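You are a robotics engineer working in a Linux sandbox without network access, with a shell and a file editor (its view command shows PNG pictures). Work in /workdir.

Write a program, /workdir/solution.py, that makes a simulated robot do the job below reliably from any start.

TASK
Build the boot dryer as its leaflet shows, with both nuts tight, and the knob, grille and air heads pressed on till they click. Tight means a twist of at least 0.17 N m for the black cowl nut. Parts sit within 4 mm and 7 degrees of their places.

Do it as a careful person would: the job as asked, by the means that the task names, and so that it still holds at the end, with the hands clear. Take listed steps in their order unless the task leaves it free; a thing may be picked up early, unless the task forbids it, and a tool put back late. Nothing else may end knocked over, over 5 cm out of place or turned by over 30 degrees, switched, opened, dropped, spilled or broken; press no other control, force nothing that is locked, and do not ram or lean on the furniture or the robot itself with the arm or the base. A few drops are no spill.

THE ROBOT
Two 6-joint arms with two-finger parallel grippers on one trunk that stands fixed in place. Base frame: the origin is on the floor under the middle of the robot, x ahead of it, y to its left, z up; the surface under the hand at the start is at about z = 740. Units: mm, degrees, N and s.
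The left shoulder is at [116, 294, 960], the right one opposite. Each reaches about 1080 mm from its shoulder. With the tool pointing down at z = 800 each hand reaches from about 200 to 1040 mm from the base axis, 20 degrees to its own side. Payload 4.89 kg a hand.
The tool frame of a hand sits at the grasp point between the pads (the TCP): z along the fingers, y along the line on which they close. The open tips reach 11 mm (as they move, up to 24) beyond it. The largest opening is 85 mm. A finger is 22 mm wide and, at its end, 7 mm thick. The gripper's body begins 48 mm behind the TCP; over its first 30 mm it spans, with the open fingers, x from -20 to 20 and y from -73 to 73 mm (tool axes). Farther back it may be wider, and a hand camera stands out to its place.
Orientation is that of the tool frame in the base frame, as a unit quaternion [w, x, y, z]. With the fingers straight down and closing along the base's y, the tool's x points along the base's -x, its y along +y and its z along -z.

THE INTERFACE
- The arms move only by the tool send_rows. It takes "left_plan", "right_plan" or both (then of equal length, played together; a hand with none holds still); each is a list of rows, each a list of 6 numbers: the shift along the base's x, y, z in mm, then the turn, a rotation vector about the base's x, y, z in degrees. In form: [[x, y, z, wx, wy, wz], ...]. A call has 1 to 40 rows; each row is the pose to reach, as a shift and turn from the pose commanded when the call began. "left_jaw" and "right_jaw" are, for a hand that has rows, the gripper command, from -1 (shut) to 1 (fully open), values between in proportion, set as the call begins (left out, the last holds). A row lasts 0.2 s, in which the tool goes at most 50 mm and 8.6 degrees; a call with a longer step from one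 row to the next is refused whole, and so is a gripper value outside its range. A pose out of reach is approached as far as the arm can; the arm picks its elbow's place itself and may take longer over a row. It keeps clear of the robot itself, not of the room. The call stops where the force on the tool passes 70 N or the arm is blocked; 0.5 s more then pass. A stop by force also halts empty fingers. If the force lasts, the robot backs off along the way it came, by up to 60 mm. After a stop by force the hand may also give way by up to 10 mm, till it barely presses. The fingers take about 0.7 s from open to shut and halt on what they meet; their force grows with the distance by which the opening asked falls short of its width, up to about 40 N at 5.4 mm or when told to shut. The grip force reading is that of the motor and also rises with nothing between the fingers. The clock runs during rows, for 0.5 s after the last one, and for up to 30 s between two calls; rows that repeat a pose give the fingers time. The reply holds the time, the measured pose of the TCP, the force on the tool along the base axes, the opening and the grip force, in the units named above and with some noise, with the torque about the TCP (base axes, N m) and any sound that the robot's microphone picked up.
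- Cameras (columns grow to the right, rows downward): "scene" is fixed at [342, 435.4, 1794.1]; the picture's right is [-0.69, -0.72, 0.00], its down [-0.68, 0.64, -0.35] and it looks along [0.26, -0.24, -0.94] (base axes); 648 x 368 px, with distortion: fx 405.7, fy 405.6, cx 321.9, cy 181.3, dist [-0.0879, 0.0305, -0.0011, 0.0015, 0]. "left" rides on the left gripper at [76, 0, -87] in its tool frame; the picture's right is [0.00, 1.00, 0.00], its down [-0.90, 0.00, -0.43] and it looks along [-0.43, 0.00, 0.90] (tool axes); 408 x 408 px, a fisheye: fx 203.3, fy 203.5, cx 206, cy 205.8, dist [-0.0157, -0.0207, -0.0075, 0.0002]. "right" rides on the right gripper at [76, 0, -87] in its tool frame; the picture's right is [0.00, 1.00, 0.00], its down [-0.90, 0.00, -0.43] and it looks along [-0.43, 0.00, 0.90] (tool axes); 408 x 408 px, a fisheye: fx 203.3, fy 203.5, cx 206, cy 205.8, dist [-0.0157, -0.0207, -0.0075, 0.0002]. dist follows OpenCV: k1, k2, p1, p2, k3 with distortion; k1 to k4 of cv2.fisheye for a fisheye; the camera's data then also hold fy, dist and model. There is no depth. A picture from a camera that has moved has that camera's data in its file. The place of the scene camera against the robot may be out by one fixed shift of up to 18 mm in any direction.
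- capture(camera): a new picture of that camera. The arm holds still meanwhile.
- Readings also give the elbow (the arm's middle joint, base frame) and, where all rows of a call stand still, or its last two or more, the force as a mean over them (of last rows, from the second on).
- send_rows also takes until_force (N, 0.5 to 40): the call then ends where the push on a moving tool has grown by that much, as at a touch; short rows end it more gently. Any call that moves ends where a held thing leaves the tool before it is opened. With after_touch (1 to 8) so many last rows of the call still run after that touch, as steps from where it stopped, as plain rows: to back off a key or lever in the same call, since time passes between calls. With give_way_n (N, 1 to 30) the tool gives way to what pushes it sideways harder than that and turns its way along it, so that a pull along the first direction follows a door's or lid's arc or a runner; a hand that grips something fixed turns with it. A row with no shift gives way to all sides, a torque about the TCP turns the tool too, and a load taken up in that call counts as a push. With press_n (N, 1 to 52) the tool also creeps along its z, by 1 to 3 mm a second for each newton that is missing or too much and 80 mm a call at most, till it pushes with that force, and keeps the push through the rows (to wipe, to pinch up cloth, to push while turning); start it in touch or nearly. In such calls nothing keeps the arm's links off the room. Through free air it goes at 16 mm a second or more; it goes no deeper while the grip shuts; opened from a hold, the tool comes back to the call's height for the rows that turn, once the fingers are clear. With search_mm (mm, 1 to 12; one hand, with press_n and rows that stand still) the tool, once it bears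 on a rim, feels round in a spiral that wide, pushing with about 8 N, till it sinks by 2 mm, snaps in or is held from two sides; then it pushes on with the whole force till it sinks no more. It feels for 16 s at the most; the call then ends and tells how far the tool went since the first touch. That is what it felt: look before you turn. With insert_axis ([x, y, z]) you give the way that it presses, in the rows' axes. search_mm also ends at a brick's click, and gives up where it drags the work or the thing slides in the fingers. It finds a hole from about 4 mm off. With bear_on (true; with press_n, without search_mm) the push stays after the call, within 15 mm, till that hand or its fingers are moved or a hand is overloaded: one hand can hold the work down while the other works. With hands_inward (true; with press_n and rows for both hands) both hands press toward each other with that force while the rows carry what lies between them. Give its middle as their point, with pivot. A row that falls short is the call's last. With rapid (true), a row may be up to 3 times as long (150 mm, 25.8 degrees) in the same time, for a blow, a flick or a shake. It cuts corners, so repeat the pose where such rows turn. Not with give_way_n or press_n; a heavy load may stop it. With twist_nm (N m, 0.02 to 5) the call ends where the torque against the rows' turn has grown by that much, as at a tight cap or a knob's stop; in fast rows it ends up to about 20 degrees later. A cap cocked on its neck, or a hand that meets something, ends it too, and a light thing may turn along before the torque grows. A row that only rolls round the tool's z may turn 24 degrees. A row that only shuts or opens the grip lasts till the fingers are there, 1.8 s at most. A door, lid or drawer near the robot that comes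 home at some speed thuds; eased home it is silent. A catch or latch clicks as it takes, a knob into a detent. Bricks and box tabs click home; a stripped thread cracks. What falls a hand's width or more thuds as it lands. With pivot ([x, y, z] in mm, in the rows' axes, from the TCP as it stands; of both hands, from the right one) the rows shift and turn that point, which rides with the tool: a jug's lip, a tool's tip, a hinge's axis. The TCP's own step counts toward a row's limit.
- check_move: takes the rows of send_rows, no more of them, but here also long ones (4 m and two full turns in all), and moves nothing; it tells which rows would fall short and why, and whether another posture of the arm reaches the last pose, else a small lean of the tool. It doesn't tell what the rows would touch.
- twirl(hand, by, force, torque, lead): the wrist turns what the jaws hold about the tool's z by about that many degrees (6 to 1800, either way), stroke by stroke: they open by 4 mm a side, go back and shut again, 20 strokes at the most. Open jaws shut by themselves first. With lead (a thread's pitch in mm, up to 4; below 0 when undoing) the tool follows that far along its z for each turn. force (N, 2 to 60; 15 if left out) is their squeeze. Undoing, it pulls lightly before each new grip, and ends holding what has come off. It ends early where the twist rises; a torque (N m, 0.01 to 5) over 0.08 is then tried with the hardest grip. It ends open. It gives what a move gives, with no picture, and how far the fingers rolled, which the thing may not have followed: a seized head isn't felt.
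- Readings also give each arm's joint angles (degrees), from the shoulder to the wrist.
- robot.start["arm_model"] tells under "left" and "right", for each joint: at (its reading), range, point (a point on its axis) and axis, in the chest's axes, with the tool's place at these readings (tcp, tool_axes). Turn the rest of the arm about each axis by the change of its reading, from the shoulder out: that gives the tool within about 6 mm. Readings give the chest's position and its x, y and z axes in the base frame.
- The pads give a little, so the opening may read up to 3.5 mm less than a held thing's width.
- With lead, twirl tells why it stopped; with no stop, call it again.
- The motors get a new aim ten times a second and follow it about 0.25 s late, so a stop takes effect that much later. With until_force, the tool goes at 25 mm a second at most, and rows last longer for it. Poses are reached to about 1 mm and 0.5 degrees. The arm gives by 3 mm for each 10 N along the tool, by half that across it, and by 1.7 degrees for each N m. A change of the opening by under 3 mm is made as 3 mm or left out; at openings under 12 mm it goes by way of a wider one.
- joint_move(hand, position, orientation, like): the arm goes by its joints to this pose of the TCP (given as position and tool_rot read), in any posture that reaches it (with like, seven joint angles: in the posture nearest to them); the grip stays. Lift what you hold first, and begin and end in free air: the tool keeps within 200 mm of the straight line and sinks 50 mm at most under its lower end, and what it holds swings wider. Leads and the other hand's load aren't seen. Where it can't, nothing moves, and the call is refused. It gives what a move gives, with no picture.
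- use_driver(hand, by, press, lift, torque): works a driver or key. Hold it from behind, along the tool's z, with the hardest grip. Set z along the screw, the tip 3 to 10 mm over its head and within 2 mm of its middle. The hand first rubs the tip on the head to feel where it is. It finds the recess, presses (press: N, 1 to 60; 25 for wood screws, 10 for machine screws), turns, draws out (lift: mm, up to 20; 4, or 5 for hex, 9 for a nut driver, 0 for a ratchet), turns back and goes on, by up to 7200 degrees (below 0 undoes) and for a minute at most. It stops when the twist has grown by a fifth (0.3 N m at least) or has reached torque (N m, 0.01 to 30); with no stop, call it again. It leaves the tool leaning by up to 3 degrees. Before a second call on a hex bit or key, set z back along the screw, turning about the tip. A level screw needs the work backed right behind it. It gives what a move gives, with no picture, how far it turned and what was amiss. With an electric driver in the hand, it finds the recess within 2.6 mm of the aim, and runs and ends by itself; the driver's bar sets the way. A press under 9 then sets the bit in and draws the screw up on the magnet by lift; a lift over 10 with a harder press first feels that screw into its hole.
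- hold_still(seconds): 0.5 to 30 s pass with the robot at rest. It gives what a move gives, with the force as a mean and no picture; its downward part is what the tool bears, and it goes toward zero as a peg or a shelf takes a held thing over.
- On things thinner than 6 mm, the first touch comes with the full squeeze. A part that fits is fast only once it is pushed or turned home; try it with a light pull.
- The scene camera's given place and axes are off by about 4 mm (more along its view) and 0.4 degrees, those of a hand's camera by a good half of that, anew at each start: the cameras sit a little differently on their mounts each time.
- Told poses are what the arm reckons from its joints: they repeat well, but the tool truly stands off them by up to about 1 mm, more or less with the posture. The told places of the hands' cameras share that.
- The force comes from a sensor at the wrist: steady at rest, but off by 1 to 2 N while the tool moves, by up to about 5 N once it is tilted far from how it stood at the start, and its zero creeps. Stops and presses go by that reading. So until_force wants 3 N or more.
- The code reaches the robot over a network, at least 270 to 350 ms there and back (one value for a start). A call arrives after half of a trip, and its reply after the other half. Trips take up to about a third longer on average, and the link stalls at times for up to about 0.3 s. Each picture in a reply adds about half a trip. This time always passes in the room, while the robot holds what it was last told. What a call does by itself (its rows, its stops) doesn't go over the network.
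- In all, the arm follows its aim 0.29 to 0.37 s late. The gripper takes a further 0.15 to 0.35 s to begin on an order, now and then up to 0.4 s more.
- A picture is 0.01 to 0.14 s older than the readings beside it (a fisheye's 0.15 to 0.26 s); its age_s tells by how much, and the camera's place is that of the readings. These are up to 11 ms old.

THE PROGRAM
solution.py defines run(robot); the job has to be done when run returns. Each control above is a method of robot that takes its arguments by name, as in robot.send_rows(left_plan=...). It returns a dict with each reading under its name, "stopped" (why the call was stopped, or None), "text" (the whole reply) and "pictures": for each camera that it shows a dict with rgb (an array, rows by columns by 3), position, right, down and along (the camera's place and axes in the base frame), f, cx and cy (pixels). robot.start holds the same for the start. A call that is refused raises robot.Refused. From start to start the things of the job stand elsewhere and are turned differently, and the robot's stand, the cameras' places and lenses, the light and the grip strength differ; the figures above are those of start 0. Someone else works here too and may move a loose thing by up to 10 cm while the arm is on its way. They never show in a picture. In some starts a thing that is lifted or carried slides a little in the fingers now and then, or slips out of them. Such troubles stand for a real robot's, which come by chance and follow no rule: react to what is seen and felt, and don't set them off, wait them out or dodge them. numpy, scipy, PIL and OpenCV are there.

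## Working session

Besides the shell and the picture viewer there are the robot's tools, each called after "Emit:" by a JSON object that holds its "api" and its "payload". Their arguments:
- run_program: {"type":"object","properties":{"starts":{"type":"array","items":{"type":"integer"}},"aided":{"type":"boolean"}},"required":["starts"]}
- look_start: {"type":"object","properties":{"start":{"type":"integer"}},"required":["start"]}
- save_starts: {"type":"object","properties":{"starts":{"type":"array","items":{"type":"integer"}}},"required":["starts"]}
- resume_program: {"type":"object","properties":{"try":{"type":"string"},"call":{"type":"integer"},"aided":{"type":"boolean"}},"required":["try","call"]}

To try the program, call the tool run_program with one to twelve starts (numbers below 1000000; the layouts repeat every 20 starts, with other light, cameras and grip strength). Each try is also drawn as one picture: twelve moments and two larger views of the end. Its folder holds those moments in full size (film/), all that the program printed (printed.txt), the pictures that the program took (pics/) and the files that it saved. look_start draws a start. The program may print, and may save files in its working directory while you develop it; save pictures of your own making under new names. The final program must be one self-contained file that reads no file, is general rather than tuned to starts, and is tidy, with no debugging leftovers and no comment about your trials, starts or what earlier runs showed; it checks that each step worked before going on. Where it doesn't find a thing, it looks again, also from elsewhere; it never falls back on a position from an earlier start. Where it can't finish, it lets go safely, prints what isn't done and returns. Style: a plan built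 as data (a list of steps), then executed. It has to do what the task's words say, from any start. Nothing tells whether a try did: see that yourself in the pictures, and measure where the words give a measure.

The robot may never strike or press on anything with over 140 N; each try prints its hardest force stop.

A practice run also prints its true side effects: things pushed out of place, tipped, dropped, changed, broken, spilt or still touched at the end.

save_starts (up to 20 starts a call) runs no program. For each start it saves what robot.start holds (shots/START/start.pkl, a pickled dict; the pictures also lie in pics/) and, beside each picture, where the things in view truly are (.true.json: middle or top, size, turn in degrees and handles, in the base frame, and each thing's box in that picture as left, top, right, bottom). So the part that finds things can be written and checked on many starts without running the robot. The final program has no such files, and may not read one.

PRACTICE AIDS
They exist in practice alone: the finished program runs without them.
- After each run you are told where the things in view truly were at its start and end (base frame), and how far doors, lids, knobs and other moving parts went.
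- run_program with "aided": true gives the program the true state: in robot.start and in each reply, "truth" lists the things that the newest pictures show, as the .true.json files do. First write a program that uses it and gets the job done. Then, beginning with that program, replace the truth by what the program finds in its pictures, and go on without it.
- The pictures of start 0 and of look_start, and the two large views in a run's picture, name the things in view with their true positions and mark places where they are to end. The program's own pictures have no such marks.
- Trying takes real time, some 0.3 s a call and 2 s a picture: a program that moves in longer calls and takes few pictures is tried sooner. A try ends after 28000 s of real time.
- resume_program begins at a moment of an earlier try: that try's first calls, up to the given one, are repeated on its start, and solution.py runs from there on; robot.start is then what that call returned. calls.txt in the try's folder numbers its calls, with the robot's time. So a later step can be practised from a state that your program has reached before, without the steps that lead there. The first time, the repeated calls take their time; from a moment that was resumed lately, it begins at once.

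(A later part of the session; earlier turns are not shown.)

```bash
cd /workdir && cat src/70_planner.py src/80_builder.py src/90_plan.py
```

```text
# ------------------------------------------------------------------ choosing grasps, places and ways

AMPLE = 7.0
YAWS = range(-255, 256, 15)
TILTS = np.arange(-45, 46, 7.5)
ROLLS = (0, -10, 10, -20, 20)
STEEP = 45


def ranked(options, room):
    """Yields those of the (cost, pose) options that have room: the cheapest and roomiest first."""
    queue = sorted((cost, n, False, p) for n, (cost, p) in enumerate(options))
    while queue:
        cost, n, checked, p = heapq.heappop(queue)
        if checked:
            yield p
        elif (spare := room(p)) > 0:
            heapq.heappush(queue, (cost + max(0, AMPLE - spare), n, True, p))


def exists(poses):
    return next(poses, None) is not None


def grasp_pose(part, yaw, tilt, roll):
    """The pose in which the pads meet the part's axis, with the finger tips no lower than they should go."""
    kind, tool = part.kind, attitude(pose((0, 0, 0), yaw, tilt)) @ rot([roll, 0, 0])
    reach = tip_reach(2 * kind.radius)
    p = pose_of(part.pinch - (reach - 8) * tool[:, 2], tool, yaw)
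    lowest = p[2] - np.abs(tool[2]) @ (11, kind.opening / 2 + 7, reach)
    return raised(p, max(0, part.frame.origin[2] + min(kind.tips, 8 if roll else kind.tips) - lowest))


def grasps(bench, arm, part, lean):
    """The poses in which to take a part, such that the hand leans no more than this when it is upright."""
    options = []
    for yaw in part.frame.yaw * bool(part.kind.arms) + np.array(YAWS):
        askew = abs(wrap(yaw - part.frame.yaw, 180)) * bool(part.kind.arms)
        for tilt in TILTS[np.abs(TILTS) <= lean]:
            for roll in ROLLS if lean >= STEEP and abs(tilt) < 20 else (0,):
                cost = 0.25 * abs(tilt) + 1.5 * abs(roll) + 0.05 * askew + 0.003 * abs(yaw - arm.pose[3])
                options.append((cost, grasp_pose(part, yaw, tilt, roll)))
    return ranked(options, lambda p: bench.room(arm, [p, raised(p, 90)], part.kind.opening, 0.5, (part,)) - 2)


def clamped(part, tool):
    """A part in the frame of the tool that grips it: midway between the pads and square to them."""
    frame, pinch = tool.inverse() @ part.frame, tool.into(part.pinch)
    turn = rot(np.degrees(np.cross(frame.axes[:, 2], unit(frame.axes[:, 2] * (1, 0, 1)))))
    return Part(part.kind, Frame(pinch * (1, 0, 1), turn) @ Frame(frame.origin - pinch, frame.axes))


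def holding(load, frame, yaw_near):
    """The hand's pose that brings the part it holds into this frame."""
    tool = frame @ load.frame.inverse()
    return pose_of(tool.origin, tool.axes, yaw_near)


def settings(bench, arm, load, place, but=()):
    """The poses in which the hand stands a part on a place; one with arms goes lengthwise."""
    yaws = range(-270, 271, 180) if load.kind.arms else YAWS
    poses = [holding(load, place @ standing(0, 0, 0, yaw), yaw) for yaw in yaws]
    return ranked([(0.003 * abs(p[3] - arm.pose[3]), p) for p in poses],
                  lambda p: bench.room(arm, [p, raised(p, 80)], load.kind.opening, 0.5, but) - 2)


def free_places(bench, arm, kind):
    """Places on the table, clear of all else, from which the arm can take a part from straight above."""
    points = grid(bench.xs[::5], bench.ys[::5], TABLE + 10)
    away, out = (np.linalg.norm(points[:, :2] - c[:2], axis=1) for c in (bench.base.origin, arm.pivots[0]))
    free = np.min([s.distance(points) for s in bench.solids()] + [points[:, 0] - bench.front,
                  bench.base_solids()[0].distance(points) - 0.3 * kind.height, bench.ys[-1] - 150 - points[:, 1]], 0)
    free[(away > 380) | (out < 320) | (out > 860)] = 0
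    for n in np.argsort(0.02 * away - np.minimum(free, 90))[:80]:
        place = standing(*points[n, :2])
        if free[n] > kind.radius + 10 and exists(grasps(bench, arm, Part(kind, place), 0)):
            yield place


def ascent(arm, p, z, hub):
    """The way from a pose up to a height; where the arm cannot go straight up, it draws in toward the hub."""
    top = at_height(p, z)
    if arm.solve(top) is not None:
        return [top]
    way = []
    for tries in (between(top, p, 15, 1), between(top, np.r_[hub, p[3:]], 30, 1)):
        way += islice((q for q in tries if arm.solve(q) is not None), 1)
    return way or [top]


def routes(bench, arm, goal, gap, lowest):
    """Ways up and across to above a pose, the lowest first."""
    for z in np.arange(max(arm.pose[2], lowest), TABLE + 480, 20):
        hub = bench.base.out((-40, 0, z - TABLE))
        up, down = ascent(arm, arm.pose, z, hub), ascent(arm, goal, z, hub)[::-1]
        a, b = up[-1], down[0]
        for middle in ([], [np.r_[a[:3], b[3:]]], [np.r_[b[:3], a[3:]]], [np.r_[hub, a[3:]], np.r_[hub, b[3:]]]):
            way = up + middle + down
            poses = way[:1] + [p for u, v in zip(way, way[1:]) for p in between(u, v, 25, 12)]
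            if bench.room(arm, poses, gap, 17, hold=arm.load) > -2:
                yield way


# ------------------------------------------------------------------ doing the job

PARKED = pose((380, -600, 1080))
HOVER = 50.0
OVER_BASE = [(0, -60, 210, -90, 0), (10, 0, 200, 0, 0), (0, 60, 210, 90, 0)]
OVER_TABLE = [(-70, 220, 270, 0, 0), (80, 220, 270, 0, -20), (80, 0, 270, 0, -20), (80, -180, 270, 0, -20),
              (-70, -200, 270, 0, 0), (-70, 0, 270, 0, 0)]


def station(base, x, y, z, yaw, tilt):
    """A pose to look from, given from the middle of the base's foot."""
    return pose(base.origin + (x, y, z), yaw, tilt)


def aimed(arm, place):
    """The pose near the present one in which the hand stands its part on a place."""
    yaw = (place.inverse() @ tool_frame(arm.pose) @ arm.load.frame).yaw
    if arm.load.kind.arms:
        yaw -= wrap(yaw - 90, 180)
    return holding(arm.load, place @ standing(0, 0, 0, yaw), arm.pose[3])


class Builder:
    """Carries out steps with the left arm. The right one only fetches what the left one cannot reach."""

    def __init__(self, robot):
        self.robot = robot
        self.arm, self.helper = Arm(robot, "left"), Arm(robot, "right")
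        self.bench = None
        self.lost = 0

    # -- looking

    def survey(self):
        arm = self.arm
        views = [View(self.robot.start["pictures"][a.side], a) for a in (arm, self.helper)]
        self.helper.move(PARKED)
        base = find_base(views, (600, 150), 400)
        if base is None:
            raise Trouble("the base is not in sight")
        views = []
        for p in (station(base, *s) for s in OVER_TABLE + OVER_BASE):
            if arm.solve(p) is not None and arm.reaches(p) and arm.move(p, settle=2):
                views.append(arm.look())
        bench = Bench(base)
        bench.measure_base(views, arm)
        bench.measure_room(views)
        bench.update(views)
        bench.measure_clutter(views)
        self.bench = bench

    def search(self):
        """Looks over the table from one place after another, till no part is missing."""
        arm, bench, views = self.arm, self.bench, []
        stations = [station(bench.base, *s) for s in OVER_TABLE + OVER_BASE]
        for p in sorted(stations, key=lambda p: math.dist(p[:2], arm.pose[:2])):
            self.travel(arm, [p], 85)
            views.append(arm.look())
            if bench.update(views):
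                break
        self.lost = sum(map(bench.missing, KINDS))

    def refresh(self, arm, view):
        """Follows the loose parts in a view; tells whether the hand could stay where it is."""
        self.bench.update([view])
        missing = sum(map(self.bench.missing, KINDS))
        self.lost = min(self.lost, missing)
        if missing > self.lost and arm is self.arm:
            self.search()
            return False
        return True

    def measure_load(self, arm, view):
        """Finds how the part lies between the fingers."""
        kind = arm.load.kind
        part = Part(kind, view.tool @ arm.load.frame)
        frame = fit([view], kind.lines, part.frame, (1, 0.3, 2, 0.3, 2, 3 * bool(kind.arms)), (6, 4, 2, 1.5),
                    pivot=Frame(part.pinch, view.tool.axes))
        if match([view], kind.lines, frame)[0] < 0.4:
            raise Trouble(f"the {kind.name} is not seen in the hand")
        arm.load.frame = view.tool.inverse() @ frame

    def locate(self, step, view):
        """The place of a step's part, as this very view shows it."""
        bench, load = self.bench, self.arm.load
        held = Part(load.kind, view.tool @ load.frame).solids() if load else []
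        blinds = held + [s for p in bench.parts for s in p.solids()]
        base = fit([view], BASE_LINES, bench.base, (1, 1, 0, 0, 0, 0.3), (3, 2, 1.5), blinds)
        if match([view], BASE_LINES[:1], base, blinds)[0] < 0.4:
            raise Trouble("the base is not where it was")
        bench.move_base(base)
        seat = bench.seat(step)
        for tube in bench.seated_near(step, 20):
            if tube.kind in (SHORT_TUBE, LONG_TUBE) and step.kind is HEAD:
                rise = step.height - bench.base.into(tube.frame.origin)[2]
                frame = fit([view], tube.kind.lines, seat @ standing(0, 0, -rise), (0.2, 0.2, 0, 1, 1, 0),
                            blinds=held + bench.blinds(*bench.seated_near(step, 20)))
                return frame @ standing(0, 0, rise)
        return seat

    # -- moving and handling

    def travel(self, arm, goals, gap=None, above=0.0):
        """Goes over the first of the goals that there is a way to, at least so far above it; returns that goal."""
        bench = self.bench
        lowest = 0 if arm.load else max([TABLE] + [p.middle[2] + p.kind.height / 2 + 50 for p in bench.loose()])
        for goal in islice(goals, 6):
            for way in islice(routes(bench, arm, goal, max(gap or 0, arm.gap), max(lowest, goal[2] + above)), 2):
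                if arm.reaches(*way, goal):
                    if gap and way[0][2] > arm.pose[2] + 5:
                        arm.go(way.pop(0))
                    arm.go(*way, gap=gap, settle=2)
                    return goal
        raise Trouble("there is no free way")

    def pick(self, arm, part, lean):
        """Takes a part up; tells whether it did, or found things changed on the way to it."""
        bench, kind = self.bench, part.kind
        grasp = self.travel(arm, grasps(bench, arm, part, lean), kind.opening, 110)
        for last in (False, True):
            before = part.frame.origin
            if not self.refresh(arm, arm.look()) or part not in bench.parts:
                return False
            grasp[:3] += part.frame.origin - before
            if math.dist(before, part.frame.origin) > 8 or bench.room(arm, [grasp], kind.opening, 0, (part,)) < 0:
                return False
            if not last:
                arm.go(at_height(grasp, arm.pose[2] - 10), raised(grasp, 60), settle=2)
        arm.lower(raised(grasp, 52), grasp, force=5, step=5)
        if arm.pose[2] > grasp[2] + 3:
            raise Trouble(f"the hand met something on its way down to the {kind.name}")
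        arm.grip(0)
        if abs(arm.gap - 2 * kind.radius) > 3.5:
            raise Trouble(f"the fingers did not close on the {kind.name}")
        arm.load = clamped(part, tool_frame(arm.pose))
        bench.parts.remove(part)
        bench.held = [arm.load]
        return True

    def hover(self, arm, goals, above):
        """Carries the part to above the first goal that can be reached, and looks at it there."""
        goal = self.travel(arm, goals, above=above)
        if arm.pose[2] > goal[2] + above + 5:
            arm.go(raised(goal, above), settle=2)
        view = arm.look()
        self.measure_load(arm, view)
        return view

    def release(self, arm, frame, seated=False):
        """Opens the hand, and notes the part in this frame."""
        part = Part(arm.load.kind, frame, seated)
        arm.grip(part.kind.opening)
        arm.load, self.bench.held = None, []
        self.bench.parts.append(part)
        return part

    def put_down(self, arm):
        """Stands the held part on a free place of the table."""
        bench, load = self.bench, arm.load
        places = free_places(bench, self.arm, load.kind)
        self.hover(arm, (p for place in places for p in islice(settings(bench, arm, load, place), 1)), 30)
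        place = standing(*(tool_frame(arm.pose) @ load.frame).origin[:2])
        goal = aimed(arm, place)
        arm.go(raised(goal, 12))
        arm.lower(raised(goal, -5), force=4, step=2)
        self.release(arm, standing(*place.origin, (tool_frame(arm.pose) @ load.frame).yaw))
        arm.go(raised(arm.pose, 70))

    def shift(self, parts):
        """Moves the first of these parts that either hand can take to a free place."""
        for part in parts:
            for arm in (self.arm, self.helper):
                if exists(grasps(self.bench, arm, part, STEEP)):
                    if self.pick(arm, part, STEEP):
                        self.put_down(arm)
                    return
        raise Trouble(f"the {parts[0].kind.name} is out of reach")

    def fetch(self, step):
        """Takes a part for a step, first shifting it or its neighbours if need be."""
        arm, bench = self.arm, self.bench
        for _ in range(8):
            if not bench.loose(step.kind):
                self.search()
            parts = bench.loose(step.kind)
            if not parts:
                raise Trouble(f"no {step.kind.name} is in sight")
            leans = {p: np.linalg.norm(g[4:]) for p in parts for g in islice(grasps(bench, arm, p, step.lean), 1)}
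            if not leans:
                self.shift(parts + sorted(bench.loose(), key=lambda p: math.dist(p.middle, parts[0].middle))[1:4])
            elif self.pick(arm, min(leans, key=leans.get), step.lean):
                return
        raise Trouble(f"the {step.kind.name} could not be taken")

    # -- assembling

    def insert(self, step):
        """Brings the held part on to its place, as far as a light push takes it; returns the pose of its seat."""
        arm, bench = self.arm, self.bench
        goals = settings(bench, arm, arm.load, bench.seat(step), bench.seated_near(step, 70))
        goal = aimed(arm, self.locate(step, self.hover(arm, goals, step.depth + HOVER)))
        arm.go(raised(goal, step.depth + 12))
        arm.go(raised(goal, step.depth + 5), step=3)
        arm.lower(raised(goal, step.depth + 3), raised(goal, step.short - 4), force=6, step=2.5)
        if arm.pose[2] > goal[2] + step.short + 3:
            arm.lower(raised(goal, step.short - 5), force=12, step=1.5)
        if arm.pose[2] > goal[2] + step.short + 3:
            arm.move(arm.pose, press_n=8, search_mm=4, insert_axis=[0, 0, -1])
            arm.check_load()
        if arm.pose[2] > goal[2] + step.short + 3:
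            raise Trouble(f"the {step.kind.name} did not go on")
        return goal

    def tighten(self, step):
        """Spins the nut between the open fingers down its stud, and tries the twist that it holds."""
        arm = self.arm
        for _ in range(6):
            arm.note(self.robot.twirl(hand=arm.side, by=1800, lead=1.0, torque=0.25))
            if arm.stopped:
                break
        arm.grip(0)
        twist = arm.moment[2]
        arm.move(*(arm.pose - (0, 0, 0, turn, 0, 0) for turn in range(1, 16)), twist_nm=0.2)
        twist -= arm.moment[2]
        arm.grip(step.kind.opening)

    def press(self, part):
        """Presses on the top of a part with the shut fingers."""
        arm = self.arm
        top = pose(part.frame.out([0, 0, part.kind.height + tip_reach(0)]), arm.pose[3])
        arm.go(raised(top, 16), gap=0)
        arm.lower(raised(top, 12), raised(top, -14), force=36, step=1.5)
        arm.go(raised(top, 10))

    def inspect(self, step, part):
        """Looks whether the part sits on its place; tells how far it stands above it."""
        arm, bench, kind = self.arm, self.bench, step.kind
        arm.go(at_height(arm.pose, part.frame.origin[2] + kind.height + 65), gap=kind.opening, settle=2)
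        view = arm.look()
        seat = self.locate(step, view) @ standing(0, 0, 0, 90)
        blinds = bench.blinds(*bench.seated_near(step, 20))
        frame = fit([view], kind.lines, seat, (0.1, 0.1, 3, 0, 0, 0), blinds=blinds)
        if match([view], kind.lines, frame, blinds)[0] < 0.4:
            raise Trouble(f"the {kind.name} is not seen on its place")
        self.refresh(arm, view)
        return seat.into(frame.origin)[2]

    def install(self, step):
        arm = self.arm
        if not arm.load:
            self.fetch(step)
        arm.heard = ""
        goal = self.insert(step)
        if step.fasten == "click":
            arm.lower(raised(goal, -8), force=28, step=1.5)
        part = self.release(arm, self.bench.seat(step) @ standing(0, 0, 0, 90), True)
        if step.fasten == "screw":
            self.tighten(step)
        self.inspect(step, part)
        if step.fasten == "click" and "snap" not in arm.heard:
            self.press(part)
            self.inspect(step, part)

    def recover(self):
        arm = self.arm
        if arm.load and abs(arm.gap - 2 * arm.load.kind.radius) > 4:
            arm.load, self.bench.held = None, []
        if not arm.load and arm.gap < 70:
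            arm.grip(arm.gap + 12)
        arm.move(raised(arm.pose, 60))
        if not arm.load:
            self.search()


# ------------------------------------------------------------------ the plan

PLAN = [
    Step(KNOB, SHAFT, 57, depth=13, short=8, fasten="click"),
    Step(WHEEL, SPINDLE, 57, depth=20),
    Step(COWL, SPINDLE, 55, depth=22),
    *(Step(NUT, stud, 61, depth=16, short=6, fasten="screw") for stud in STUDS),
    Step(FILTER, SPINDLE, 78, depth=11, short=3),
    Step(GRILLE, SPINDLE, 81, depth=8, short=2, fasten="click"),
    *(Step(CARTRIDGE, socket, 55, depth=28) for socket in SOCKETS),
    *(Step(SHORT_TUBE, socket, 61, depth=36) for socket in SOCKETS[:2]),
    *(Step(LONG_TUBE, socket, 61, depth=36) for socket in SOCKETS[2:]),
    *(Step(HEAD, socket, 137, depth=14, short=9, fasten="click") for socket in SOCKETS[:2]),
    *(Step(HEAD, socket, 187, depth=14, short=9, fasten="click") for socket in SOCKETS[2:]),
]


def run(robot):
    builder = Builder(robot)
    builder.survey()
    for step in PLAN:
        for _ in range(3):
            try:
                builder.install(step)
                break
            except Trouble as trouble:
                print("trouble:", trouble)
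                builder.recover()
        else:
            return
    builder.travel(builder.arm, [builder.arm.home])
```

```bash
cd /workdir && cat dev/off.py dev/layer.py dev/t29.py; ls runs | tail -20; ls runs/014_start1 | head -20
```

```text
"""offline loading of saved views"""
import glob,pickle,sys,os,time
src=''.join(open(f).read() for f in sorted(glob.glob('/workdir/src/*.py')))
exec(compile(src,'/workdir/.all.py','exec')); open('/workdir/.all.py','w').write(src)
class Fake:
    def __init__(s,start): s.start=start
def arms(k):
    r=Fake(pickle.load(open(f'/workdir/shots/{k%20}/start.pkl','rb'))); return {s:Arm(r,s) for s in('left','right')},r
def loadv(path,A):
    d=pickle.load(open(path,'rb')); a=A[d.get('side','left')]; a.note(d['read']); v=View(d['pic'],a); v.truth=d.get('truth'); v.raw=d['pic']['rgb']; v.name=os.path.basename(path); return v
def survey(k):
    A,r=arms(k); st=[View(r.start['pictures'][s],A[s]) for s in A]
    for v,s in zip(st,A): v.raw=r.start['pictures'][s]['rgb']; v.truth=None
    return A,st,[loadv(f'/workdir/data/{k}/s{i}.pkl',A) for i in range(11)]
def truths(vs):
    T={}
    for v in vs:
        for t in v.truth or []: T[(t['name'],tuple(t['centre']))]=t
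    return list(T.values())
def tile(ims,n,path):
    h=max(i.shape[0] for i in ims); w=max(i.shape[1] for i in ims)
    out=np.zeros((h*((len(ims)+n-1)//n),w*n,3),np.uint8)
    for k,i in enumerate(ims): out[k//n*h:k//n*h+i.shape[0],k%n*w:k%n*w+i.shape[1]]=i
    cv2.imwrite(path,out)
def show(rgb,gain=220): return np.clip(rgb*gain,0,255).astype(np.uint8)[:,:,::-1].copy()
def calibrated(k):
    A,st,vs=survey(k); o,y,ml,mr=pickle.load(open('/workdir/dev/bases.pkl','rb'))[k]
    A['left'].mount=ml; A['right'].mount=mr
    return A,st,vs,Frame(o,spin(y))
def plane(views,frame,us,vs,name='smooth',blinds=()):
    P=frame.out(np.stack(np.meshgrid(us,vs,[0.],indexing='ij'),-1)[:,:,0]); T=0;W=1e-6
    for v in views:
        px=v.project(P); w=v.shows(P,px,blinds)*(300/np.linalg.norm(P-v.eye,axis=-1))**4; s=v.sample(name,px)
        if s.ndim==3: w=w[...,None]
        T=T+w*s; W=W+w
    return T/W
def scene(k):
    A,st,vs,B=calibrated(k); o,y=pickle.load(open('/workdir/dev/leaf.pkl','rb'))[k]; Lf=Frame(o,spin(y))
    bl=[Solid(B,(-81,-146,0),(81,146,55)),Solid(B,(24,-132,0),(66,132,83)),Solid(Lf@SHEET,(0,-212,-3),(320,212,1))]
    return A,st,vs,B,Lf,bl
KIND={k.name:k for k in KINDS}
def runview(run,n):
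    """a view of a run with the bench as it was known then"""
    k=int(run.split('start')[1]); A,r=arms(k); d=pickle.load(open(f'/workdir/runs/{run}/v{n:03d}.pkl','rb')); a=A[d['side']]
    a.note(d['read']); a.mount=d['mount']; v=View(d['pic'],a); v.raw=d['pic']['rgb']; v.truth=d['truth']; v.n=n
    b=None
    if d['base']:
        b=Bench(Frame(*d['base'])); b.parts=[Part(KIND[n],Frame(o,x),s) for n,o,x,s in d['parts']]
    if d['load']: a.load=Part(KIND[d['load'][0]],Frame(*d['load'][1:]))
    v.bench=b; return v
def overlay(v,lines,frame,blinds=(),half=50,z=4,at=None):
    c=v.project(frame.origin[None] if at is None else np.array([at]))[0].round().astype(int); c=np.clip(c,half,408-half)
    im=cv2.resize(show(v.rgb)[c[1]-half:c[1]+half,c[0]-half:c[0]+half],None,fx=z,fy=z,interpolation=cv2.INTER_CUBIC)
    for l in lines:
        for p in l.trace(v,frame,blinds)[1]: cv2.circle(im,tuple(((p-c+half+0.5)*z).astype(int).tolist()),1,(0,255,0),-1)
    return im


# ================= DEV LAYER
import pickle, time as _time, traceback
_S = {'n': 0, 'truth': [], 't': 0, 'calls': 0}
np.set_printoptions(suppress=True, precision=1, linewidth=200)
_print = print
def _p(*a):
    with open('log.txt', 'a') as f: _print('%6.0f #%d' % (_S['t'], _S['calls']), *a, file=f)
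def print(*a): _p('PRINT', *a); _print('%.0f' % _S['t'], *a)
class _Robot:
    def __init__(s, r): s.r = r; s.start = r.start; s.Refused = r.Refused
    def __getattr__(s, name):
        f = getattr(s.r, name)
        def g(**k):
            _S['calls'] += 1
            rep = f(**k); _S['t'] = rep.get('time', _S['t'])
            if rep.get('truth'): _S['truth'] = rep['truth']
            if name == 'capture': _S['rep'] = rep
            o = {a: b for a, b in k.items() if 'plan' not in a and 'jaw' not in a and a != 'camera'}
            if name not in ('capture', 'check_move') and (o or rep.get('stopped') or rep.get('heard')):
                sd = 'right' if 'right_plan' in k else 'left'
                _p('   ', name.replace('send_rows', ''), ' '.join('%s=%s' % (a[:7], b) for a, b in o.items()), 'z', rep[sd + '_position'][2], 'F', rep[sd + '_wrist_force'], 'Mz', rep[sd + '_moment'][2], 'gap', rep[sd + '_finger_gap'], '|', str(rep.get('stopped'))[:90].split(';')[0].replace('the force on the tool changed by as much as was asked','touch'), '|', rep.get('heard'),
                   {a: b for a, b in rep.items() if not a.startswith(('left', 'right', 'chest', 'stopped')) and a not in ('time', 'text', 'pictures', 'stopped', 'heard', 'truth')} or '')
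            if name == 'check_move' and 'would fall short' in rep['text']: _p('    check_move:', rep['text'][:200].replace('\n', ' '))
            return rep
        return g
_look = Arm.look
def _look2(a):
    v = _look(a); rep = _S['rep']; v.n = _S['n']; _S['n'] += 1
    b = _S['builder'].bench
    pickle.dump({'side': a.side, 'pic': rep['pictures'][a.side], 'read': {k: x for k, x in a.reply.items() if k not in ('pictures', 'truth')}, 'truth': rep.get('truth'), 'mount': a.mount, 'call': _S['calls'],
                 'load': a.load and (a.load.kind.name, a.load.frame.origin, a.load.frame.axes),
                 'base': b and (b.base.origin, b.base.axes), 'parts': b and [(p.kind.name, p.frame.origin, p.frame.axes, p.seated) for p in b.parts]}, open('v%03d.pkl' % v.n, 'wb'))
    return v
Arm.look = _look2
def _true(part):
    T = [t for t in _S['truth'] if t['name'] == part.kind.name]
    if not T: return ''
    t = min(T, key=lambda t: math.dist(t['centre'], part.middle))
    return 'true %s t%s' % (np.array(t['centre']) - part.middle, t.get('tilt'))
def _wrap(cls, name, before=None, after=None):
    if not hasattr(cls, name): return
    f = getattr(cls, name)
    def g(s, *a, **k):
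        x = before(s, *a, **k) if before else None
        r = f(s, *a, **k)
        if after: after(s, x, r, *a, **k)
        return r
    setattr(cls, name, g)
_match = match
def match(*a, **k):
    _S['m'] = _match(*a, **k); return _S['m']
_m = lambda: 'm %.2f/%.2f' % _S['m']
_wrap(Builder, '__init__', lambda s, r: _S.update(builder=s))
_wrap(Builder, 'survey', None, lambda s, x, r, *a: _p('survey', s.bench.base.origin, round(s.bench.base.yaw, 1), 'mount', s.arm.mount.round(2), 'missing', [k.name for k in KINDS if s.bench.missing(k)]))
_wrap(Builder, 'install', lambda s, st: _p('STEP', PLAN.index(st), st.kind.name))
_wrap(Builder, 'search', lambda s, *a: _p('  search', [k.name for k in KINDS if s.bench.missing(k)]), lambda s, x, r, *a: _p('  searched', [k.name for k in KINDS if s.bench.missing(k)]))
_wrap(Builder, 'shift', lambda s, parts: _p('  shift', parts[0].kind.name))
_wrap(Builder, 'pick', None, lambda s, x, r, arm, part, lean: _p('  pick', r, part.kind.name, part.frame.origin, 'tilt %.0f' % part.frame.tilt, 'hand', arm.pose, 'gap', arm.gap, _true(part)))
def _ml(s, x, r, arm, view):
    d = x.inverse() @ arm.load.frame; part = Part(arm.load.kind, view.tool @ arm.load.frame)
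    _p('  load v%d' % view.n, 'pinch', arm.load.pinch - Part(part.kind, x).pinch, 'turn', rotvec(arm.load.frame.axes @ x.axes.T), _m(), _true(part))
_wrap(Builder, 'measure_load', lambda s, arm, view: arm.load.frame, _ml)
_wrap(Builder, 'locate', lambda s, step, view: s.bench.seat(step), lambda s, x, r, step, view: _p('  locate v%d' % view.n, r.origin - x.origin, 'tilt %.1f' % r.tilt, _m()))
_wrap(Builder, 'insert', None, lambda s, x, r, step: _p('  inserted', s.arm.pose - r, 'yaw %.0f' % r[3]))
_wrap(Builder, 'inspect', None, lambda s, x, r, step, part: _p('  inspect %.1f' % r, _true(part)))
def _u0(b, views): return {p: p.frame for p in b.parts}
def _u1(b, x, r, views):
    if not x: return
    for p in x:
        if p not in b.parts: _p('  GONE', 'v%d' % views[-1].n, p.kind.name, x[p].origin, _true(p))
        elif math.dist(p.frame.origin, x[p].origin) > 4: _p('  JUMP', 'v%d' % views[-1].n, p.kind.name, x[p].origin, p.frame.origin, _true(p))
    for p in b.parts:
        if p not in x: _p('  FOUND', 'v%d' % views[-1].n, p.kind.name, p.frame.origin, 'tilt %.0f' % p.frame.tilt, _true(p))
_wrap(Bench, 'update', _u0, _u1)
_run = run
def run(robot):
    try: _run(_Robot(robot))
    except Exception: print(traceback.format_exc())
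    _p('END cpu %.0f' % _time.process_time())
_wrap(Arm, 'lower', lambda s, *w, **k: s.pose - w[-1], lambda s, x, r, *w, **k: _p('    lower err', x[:2], '->', (s.pose - w[-1])[:3]))
from off import *
ims=[]
for run in ('013_start0','013_start1','013_start2','013_start3'):
    for n in range(13,20):
        try: v=runview(run,n)
        except FileNotFoundError: break
        a=v.arm
        if a.load and a.load.kind is WHEEL: f=v.tool@a.load.frame; bl=()
        elif not a.load and any(p.kind is WHEEL and p.seated for p in v.bench.parts) and abs(a.pose[2]-876)<3: f=v.bench.base@standing(*SPINDLE,57); bl=v.bench.base_solids()
        else: continue
        print(run,n,[np.round(match([v],[l],f,bl),2).tolist() for l in WHEEL.lines]); ims.append(overlay(v,WHEEL.lines,f,bl,45,4))
tile(ims,4,'/workdir/pics/m.png')
011_start16
011_start17
011_start18
011_start19
012_start0
012_start1
012_start2
012_start3
013_start0
013_start1
013_start2
013_start3
014_start1
014_start10
014_start4
014_start5
014_start6
014_start7
014_start8
014_start9
calls.txt
film
film.png
log.txt
pics
printed.txt
solution.py
v000.pkl
v001.pkl
v002.pkl
v003.pkl
v004.pkl
v005.pkl
v006.pkl
v007.pkl
v008.pkl
v009.pkl
v010.pkl
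v011.pkl
v012.pkl
```

```bash
cd /workdir && cut -c1-210 runs/014_start10/log.txt | head -120
```

```text
    34 #28 survey [523.  148.7 739.9] -0.1 mount [-0.5  0.7  1.   0.1 -0.  -0. ] missing []
    34 #28 STEP 0 heat knob
    34 #28   shift heat knob
    52 #34      until_f=5 z 770.7 F [0.0, 1.3, 0.8] Mz -0.04 gap 39.6 | None | None 
    52 #34     lower err [ 0.7 -0.6] -> [-0.1  0.   0. ]
    54 #35   pick True heat knob [493.5 512.3 740. ] tilt 0 hand [490.6 507.4 770.8  59.9  19.6 -11.3] gap 27.6 true [0.5 0.7 0. ] t0
    64 #39   load v11 pinch [ 0.4  0.1 -0.5] turn [-0.  -0.8 -0. ] m 0.95/0.55 true [ 1.2  1.4 -0.8] t0
    68 #41      until_f=4 z 771.3 F [0.0, 0.3, 1.6] Mz -0.01 gap 27.6 | stopped in row 8 (left hand): touch | None 
    68 #41     lower err [-0.3  0.1] -> [-0.2  0.   5.7]
    81 #50      until_f=5 z 768.4 F [0.2, 0.4, 0.7] Mz 0.03 gap 40.3 | None | None 
    81 #50     lower err [ 0.4 -0.2] -> [-0.2 -0.3  0.2]
    83 #51   pick True heat knob [ 711.3 -130.3  740. ] tilt 0 hand [ 711.1 -130.6  768.6   59.9    0.3   -0.1] gap 27.6 true [0.7 0.3 0. ] t0
    87 #54   load v14 pinch [-0.5  0.1 -2.2] turn [-0.  -0.3 -0. ] m 0.95/0.54 true [ 0.1 -0.5  1.3] t0
    87 #54   locate v14 [ 0.3 -0.2  0. ] tilt 0.0 m 0.92/0.41
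    92 #57      until_f=6 z 831.1 F [0.4, 0.3, 0.4] Mz 0.01 gap 27.6 | stopped in row 7 (left hand): touch | None 
    92 #57     lower err [ 0.6 -0.2] -> [0.  0.3 3.8]
    92 #57   inserted [ 0.   0.3  7.8 -0.1  0.2 -0.6] yaw 60
    95 #58      until_f=28 z 830.1 F [1.3, 0.8, 0.5] Mz 0.0 gap 27.6 | stopped in row 10 (left hand): touch | None 
    95 #58     lower err [0.  0.3] -> [ 0.7  0.7 14.8]
    98 #61   locate v15 [-0.1  0.1  0. ] tilt 0.0 m 0.92/0.42
    98 #61   inspect 2.0 true [0.8 1.1 1.1] t0
   106 #63      until_f=36 z 838.9 F [-5.8, 5.6, 34.2] Mz 0.02 gap 0.0 | None | snap 
   107 #64     lower err [0.3 0.2] -> [-0.3 -0.9 14.4]
   110 #67   locate v16 [0. 0. 0.] tilt 0.0 m 0.93/0.42
   110 #67   inspect 0.2 true [0.8 1.1 0.1] t0
   110 #67 STEP 1 fan wheel
   122 #74      until_f=5 z 765.0 F [0.8, 0.3, 0.6] Mz 0.03 gap 49.9 | None | None 
   122 #74     lower err [ 0.3 -0.4] -> [-0.2 -0.1 -0.2]
   123 #75   pick True fan wheel [ 612.5 -166.8  740. ] tilt 0 hand [ 612.3 -166.9  765.2   60.     0.1   -0.1] gap 37.9 true [0.5 0.8 0. ] t0
   125 #77       z 877.9 F [-0.4, 1.1, 1.0] Mz -0.02 gap 0.0 | stopped in row 4 (left hand): the held thing left the tool | None 
   125 #77 PRINT trouble: the fan wheel slipped out of the fingers
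   128 #79   search ['fan wheel']
   133 #83   FOUND v19 fan wheel [ 612.4 -167.9  740. ] tilt 0 true [0.6 0.9 0. ] t0
   133 #83   searched []
   133 #83 STEP 1 fan wheel
   144 #89      until_f=5 z 764.5 F [0.9, 0.5, 0.7] Mz 0.0 gap 49.9 | None | None 
   144 #89     lower err [-0.1 -0.1] -> [-0.3  0.3 -0.7]
   146 #90   pick True fan wheel [ 612.9 -167.7  740. ] tilt 0 hand [ 612.6 -167.4  764.8  -30.4   -0.4   -0. ] gap 37.2 true [0.1 0.7 0. ] t0
   151 #93   load v22 pinch [-1.  -0.2 -0.3] turn [-0. -1. -0.] m 0.78/0.79 true [-1.   1.  -0.5] t0
   151 #93   locate v22 [-0.5  0.   0. ] tilt 0.0 m 0.93/0.61
   156 #96      until_f=6 z 837.0 F [0.2, 0.1, 1.3] Mz 0.01 gap 37.2 | stopped in row 6 (left hand): touch | None 
   156 #96     lower err [ 0.3 -0.4] -> [-1.2  0.1 19.5]
   160 #97      until_f=12 z 821.9 F [1.2, 0.1, 0.4] Mz -0.01 gap 37.2 | stopped in row 15 (left hand): touch | None 
   160 #97     lower err [-1.2  0.1] -> [1.5 0.1 5.4]
   160 #97   inserted [ 1.5  0.1  0.4 -0.  -0.3 -0.2] yaw -30
   163 #100   locate v23 [0.2 0.2 0. ] tilt 0.0 m 0.95/0.59
   163 #100   inspect 0.5 true [1.  0.9 0.1] t0
   163 #100 STEP 2 fan cowl
   175 #107      until_f=5 z 772.6 F [0.0, -0.3, 0.3] Mz 0.0 gap 70.1 | None | None 
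   175 #107     lower err [-0.8  0.9] -> [ 0.1 -0.4 -0.3]
   177 #108   pick True fan cowl [268.4 272.8 740. ] tilt 0 hand [268.9 271.1 772.9 -73.4   7.1   2. ] gap 57.6 true [-0.4  1.2  0. ] t0
   181 #111   load v26 pinch [ 0.   0.1 -0.4] turn [-0.   1.2 -0.1] m 0.72/0.53 true [ 0.9  1.6 -0. ] t0
   181 #111   locate v26 [ 0.3 -0.1  0. ] tilt 0.0 m 0.95/0.48
   188 #114      until_f=6 z 828.3 F [-0.6, 0.5, 0.7] Mz 0.02 gap 57.6 | stopped in row 14 (left hand): touch | None 
   188 #114     lower err [ 0.3 -0.5] -> [0.2 0.3 4.9]
   188 #114   inserted [ 0.2  0.3  0.9  0.2 -0.   0.1] yaw -90
   191 #117   locate v27 [ 0.2 -0.   0. ] tilt 0.0 m 0.96/0.60
   191 #117   inspect 0.9 true [0.5 2.  0.1] t0
   191 #117 STEP 3 cowl nut
   202 #124      until_f=5 z 766.0 F [0.8, 0.0, 0.4] Mz 0.02 gap 37.7 | None | None 
   202 #124     lower err [-0.3  1.1] -> [-0.5 -0.3 -0.4]
   204 #125   pick True cowl nut [352.  204.4 740. ] tilt 0 hand [351.5 204.1 766.1 -89.6   0.3   0.2] gap 24.7 
   207 #128   load v30 pinch [-0.1 -0.  -0.5] turn [0.  0.5 0. ] m 0.91/0.79 
   207 #128   locate v30 [-0.  -0.3  0. ] tilt 0.0 m 0.96/0.54
   212 #131      until_f=6 z 839.9 F [0.3, -2.4, -0.8] Mz -0.01 gap 24.7 | stopped in row 6 (left hand): touch | None 
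   212 #131     lower err [ 0.3 -0.2] -> [ 0.  -0.7 11.4]
   215 #132      until_f=12 z 832.8 F [1.0, -0.6, 0.0] Mz -0.01 gap 24.7 | stopped in row 10 (left hand): touch | None 
   215 #132     lower err [ 0.  -0.7] -> [-0.8 -0.9  5.3]
   215 #132   inserted [-0.8 -0.9  6.3 -0.3 -0.1 -0.3] yaw -90
   280 #134     twirl hand=left by=1800 lead=1.0 torque=0.25 z 831.1 F [0.3, 0.8, 0.4] Mz -0.01 gap 37.7 | None | None {'fingers rolled': 980.0, 'strokes': 6}
   344 #135     twirl hand=left by=1800 lead=1.0 torque=0.25 z 830.1 F [0.3, 0.2, 0.9] Mz -0.01 gap 37.2 | None | None {'fingers rolled': 900.0, 'strokes': 6}
   380 #136     twirl hand=left by=1800 lead=1.0 torque=0.25 z 830.0 F [1.0, 0.9, 0.4] Mz 0.0 gap 37.2 | the twist at the wrist rose to the torque asked for | None {'fingers rolled': 282.0, 'strokes': 4}
   383 #138      twist_n=0.2 z 830.1 F [1.6, 0.3, 0.5] Mz -0.1 gap 24.0 | stopped in row 3 (left hand): the torque grew by the amount asked | None 
   386 #141   locate v31 [-1.3  1.1  0. ] tilt 0.0 m 0.96/0.59
   386 #141 PRINT trouble: the cowl nut is not seen on its place
   390 #143   search []
   394 #147   searched []
   394 #147 STEP 3 cowl nut
   394 #147   shift cowl nut
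   407 #153      until_f=5 z 767.5 F [0.7, -0.2, 0.1] Mz 0.01 gap 37.7 | None | None 
   407 #153     lower err [-1.5  0.1] -> [ 0.3  0.6 -0.2]
   409 #154   pick True cowl nut [303.1 503.  740. ] tilt 0 hand [305.4 503.1 767.6 -14.9   1.8   7.3] gap 24.7 
   417 #158   load v35 pinch [-0.9 -0.2 -3.3] turn [ 0.  -0.1 -0. ] m 0.64/0.78 
   421 #160      until_f=4 z 765.5 F [1.3, 1.1, 1.0] Mz 0.02 gap 24.0 | stopped in row 8 (left hand): touch | None 
   421 #160     lower err [ 0.1 -0.3] -> [-0.4 -0.   6. ]
   435 #169      until_f=5 z 767.1 F [0.6, 0.7, -0.1] Mz 0.0 gap 36.7 | None | None 
   435 #169     lower err [-1.1 -0.4] -> [-0.1  0.   0.7]
   436 #170   pick True cowl nut [ 712.3 -131.8  740. ] tilt 0 hand [ 712.2 -131.8  767.1  -14.9    0.1    0.2] gap 24.0 
   441 #173   load v38 pinch [-0.9 -0.1 -2.1] turn [-0.  -0.1 -0. ] m 0.91/0.78 
   441 #173   locate v38 [0.1 0.1 0. ] tilt 0.0 m 0.95/0.61
   446 #176      until_f=6 z 840.4 F [1.1, -0.1, 0.4] Mz -0.01 gap 24.0 | stopped in row 6 (left hand): touch | None 
   446 #176     lower err [ 0.2 -0.5] -> [ 0.6 -0.6 12.5]
   448 #177      until_f=12 z 840.8 F [1.8, -1.4, 1.9] Mz 0.0 gap 24.0 | stopped in row 5 (left hand): touch | None 
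   448 #177     lower err [ 0.6 -0.6] -> [ 0.1 -0.4 13.9]
   458 #178      press_n=8 search_=4 insert_=[0, 0, -1] z 840.9 F [1.0, -0.1, 1.3] Mz 0.0 gap 24.0 | stopped in row 2 (left hand): it sank and bears again, or is held from two sides | None {'the left tool went 
   458 #178 PRINT trouble: the cowl nut did not go on
   460 #179 STEP 3 cowl nut
   463 #183   load v39 pinch [-0.1 -0.1  0.4] turn [-0.   0.1  0. ] m 0.89/0.78 
   463 #183   locate v39 [-0.1  0.3  0. ] tilt 0.0 m 0.94/0.61
   469 #186      until_f=6 z 840.4 F [1.6, 0.1, 1.2] Mz 0.01 gap 24.0 | stopped in row 6 (left hand): touch | None 
   469 #186     lower err [-0.4 -0.1] -> [ 0.9 -0.6 12.1]
   470 #187      until_f=12 z 840.4 F [1.7, 0.2, 1.5] Mz -0.01 gap 24.0 | stopped in row 5 (left hand): touch | None 
   470 #187     lower err [ 0.9 -0.6] -> [ 0.8 -0.6 13.1]
   476 #188      press_n=8 search_=4 insert_=[0, 0, -1] z 840.8 F [-0.3, 0.4, 1.7] Mz 0.0 gap 24.0 | stopped in row 2 (left hand): it sank and bears again, or is held from two sides | None {'the left tool went 
   476 #188 PRINT trouble: the cowl nut did not go on
   478 #189 END cpu 14
```

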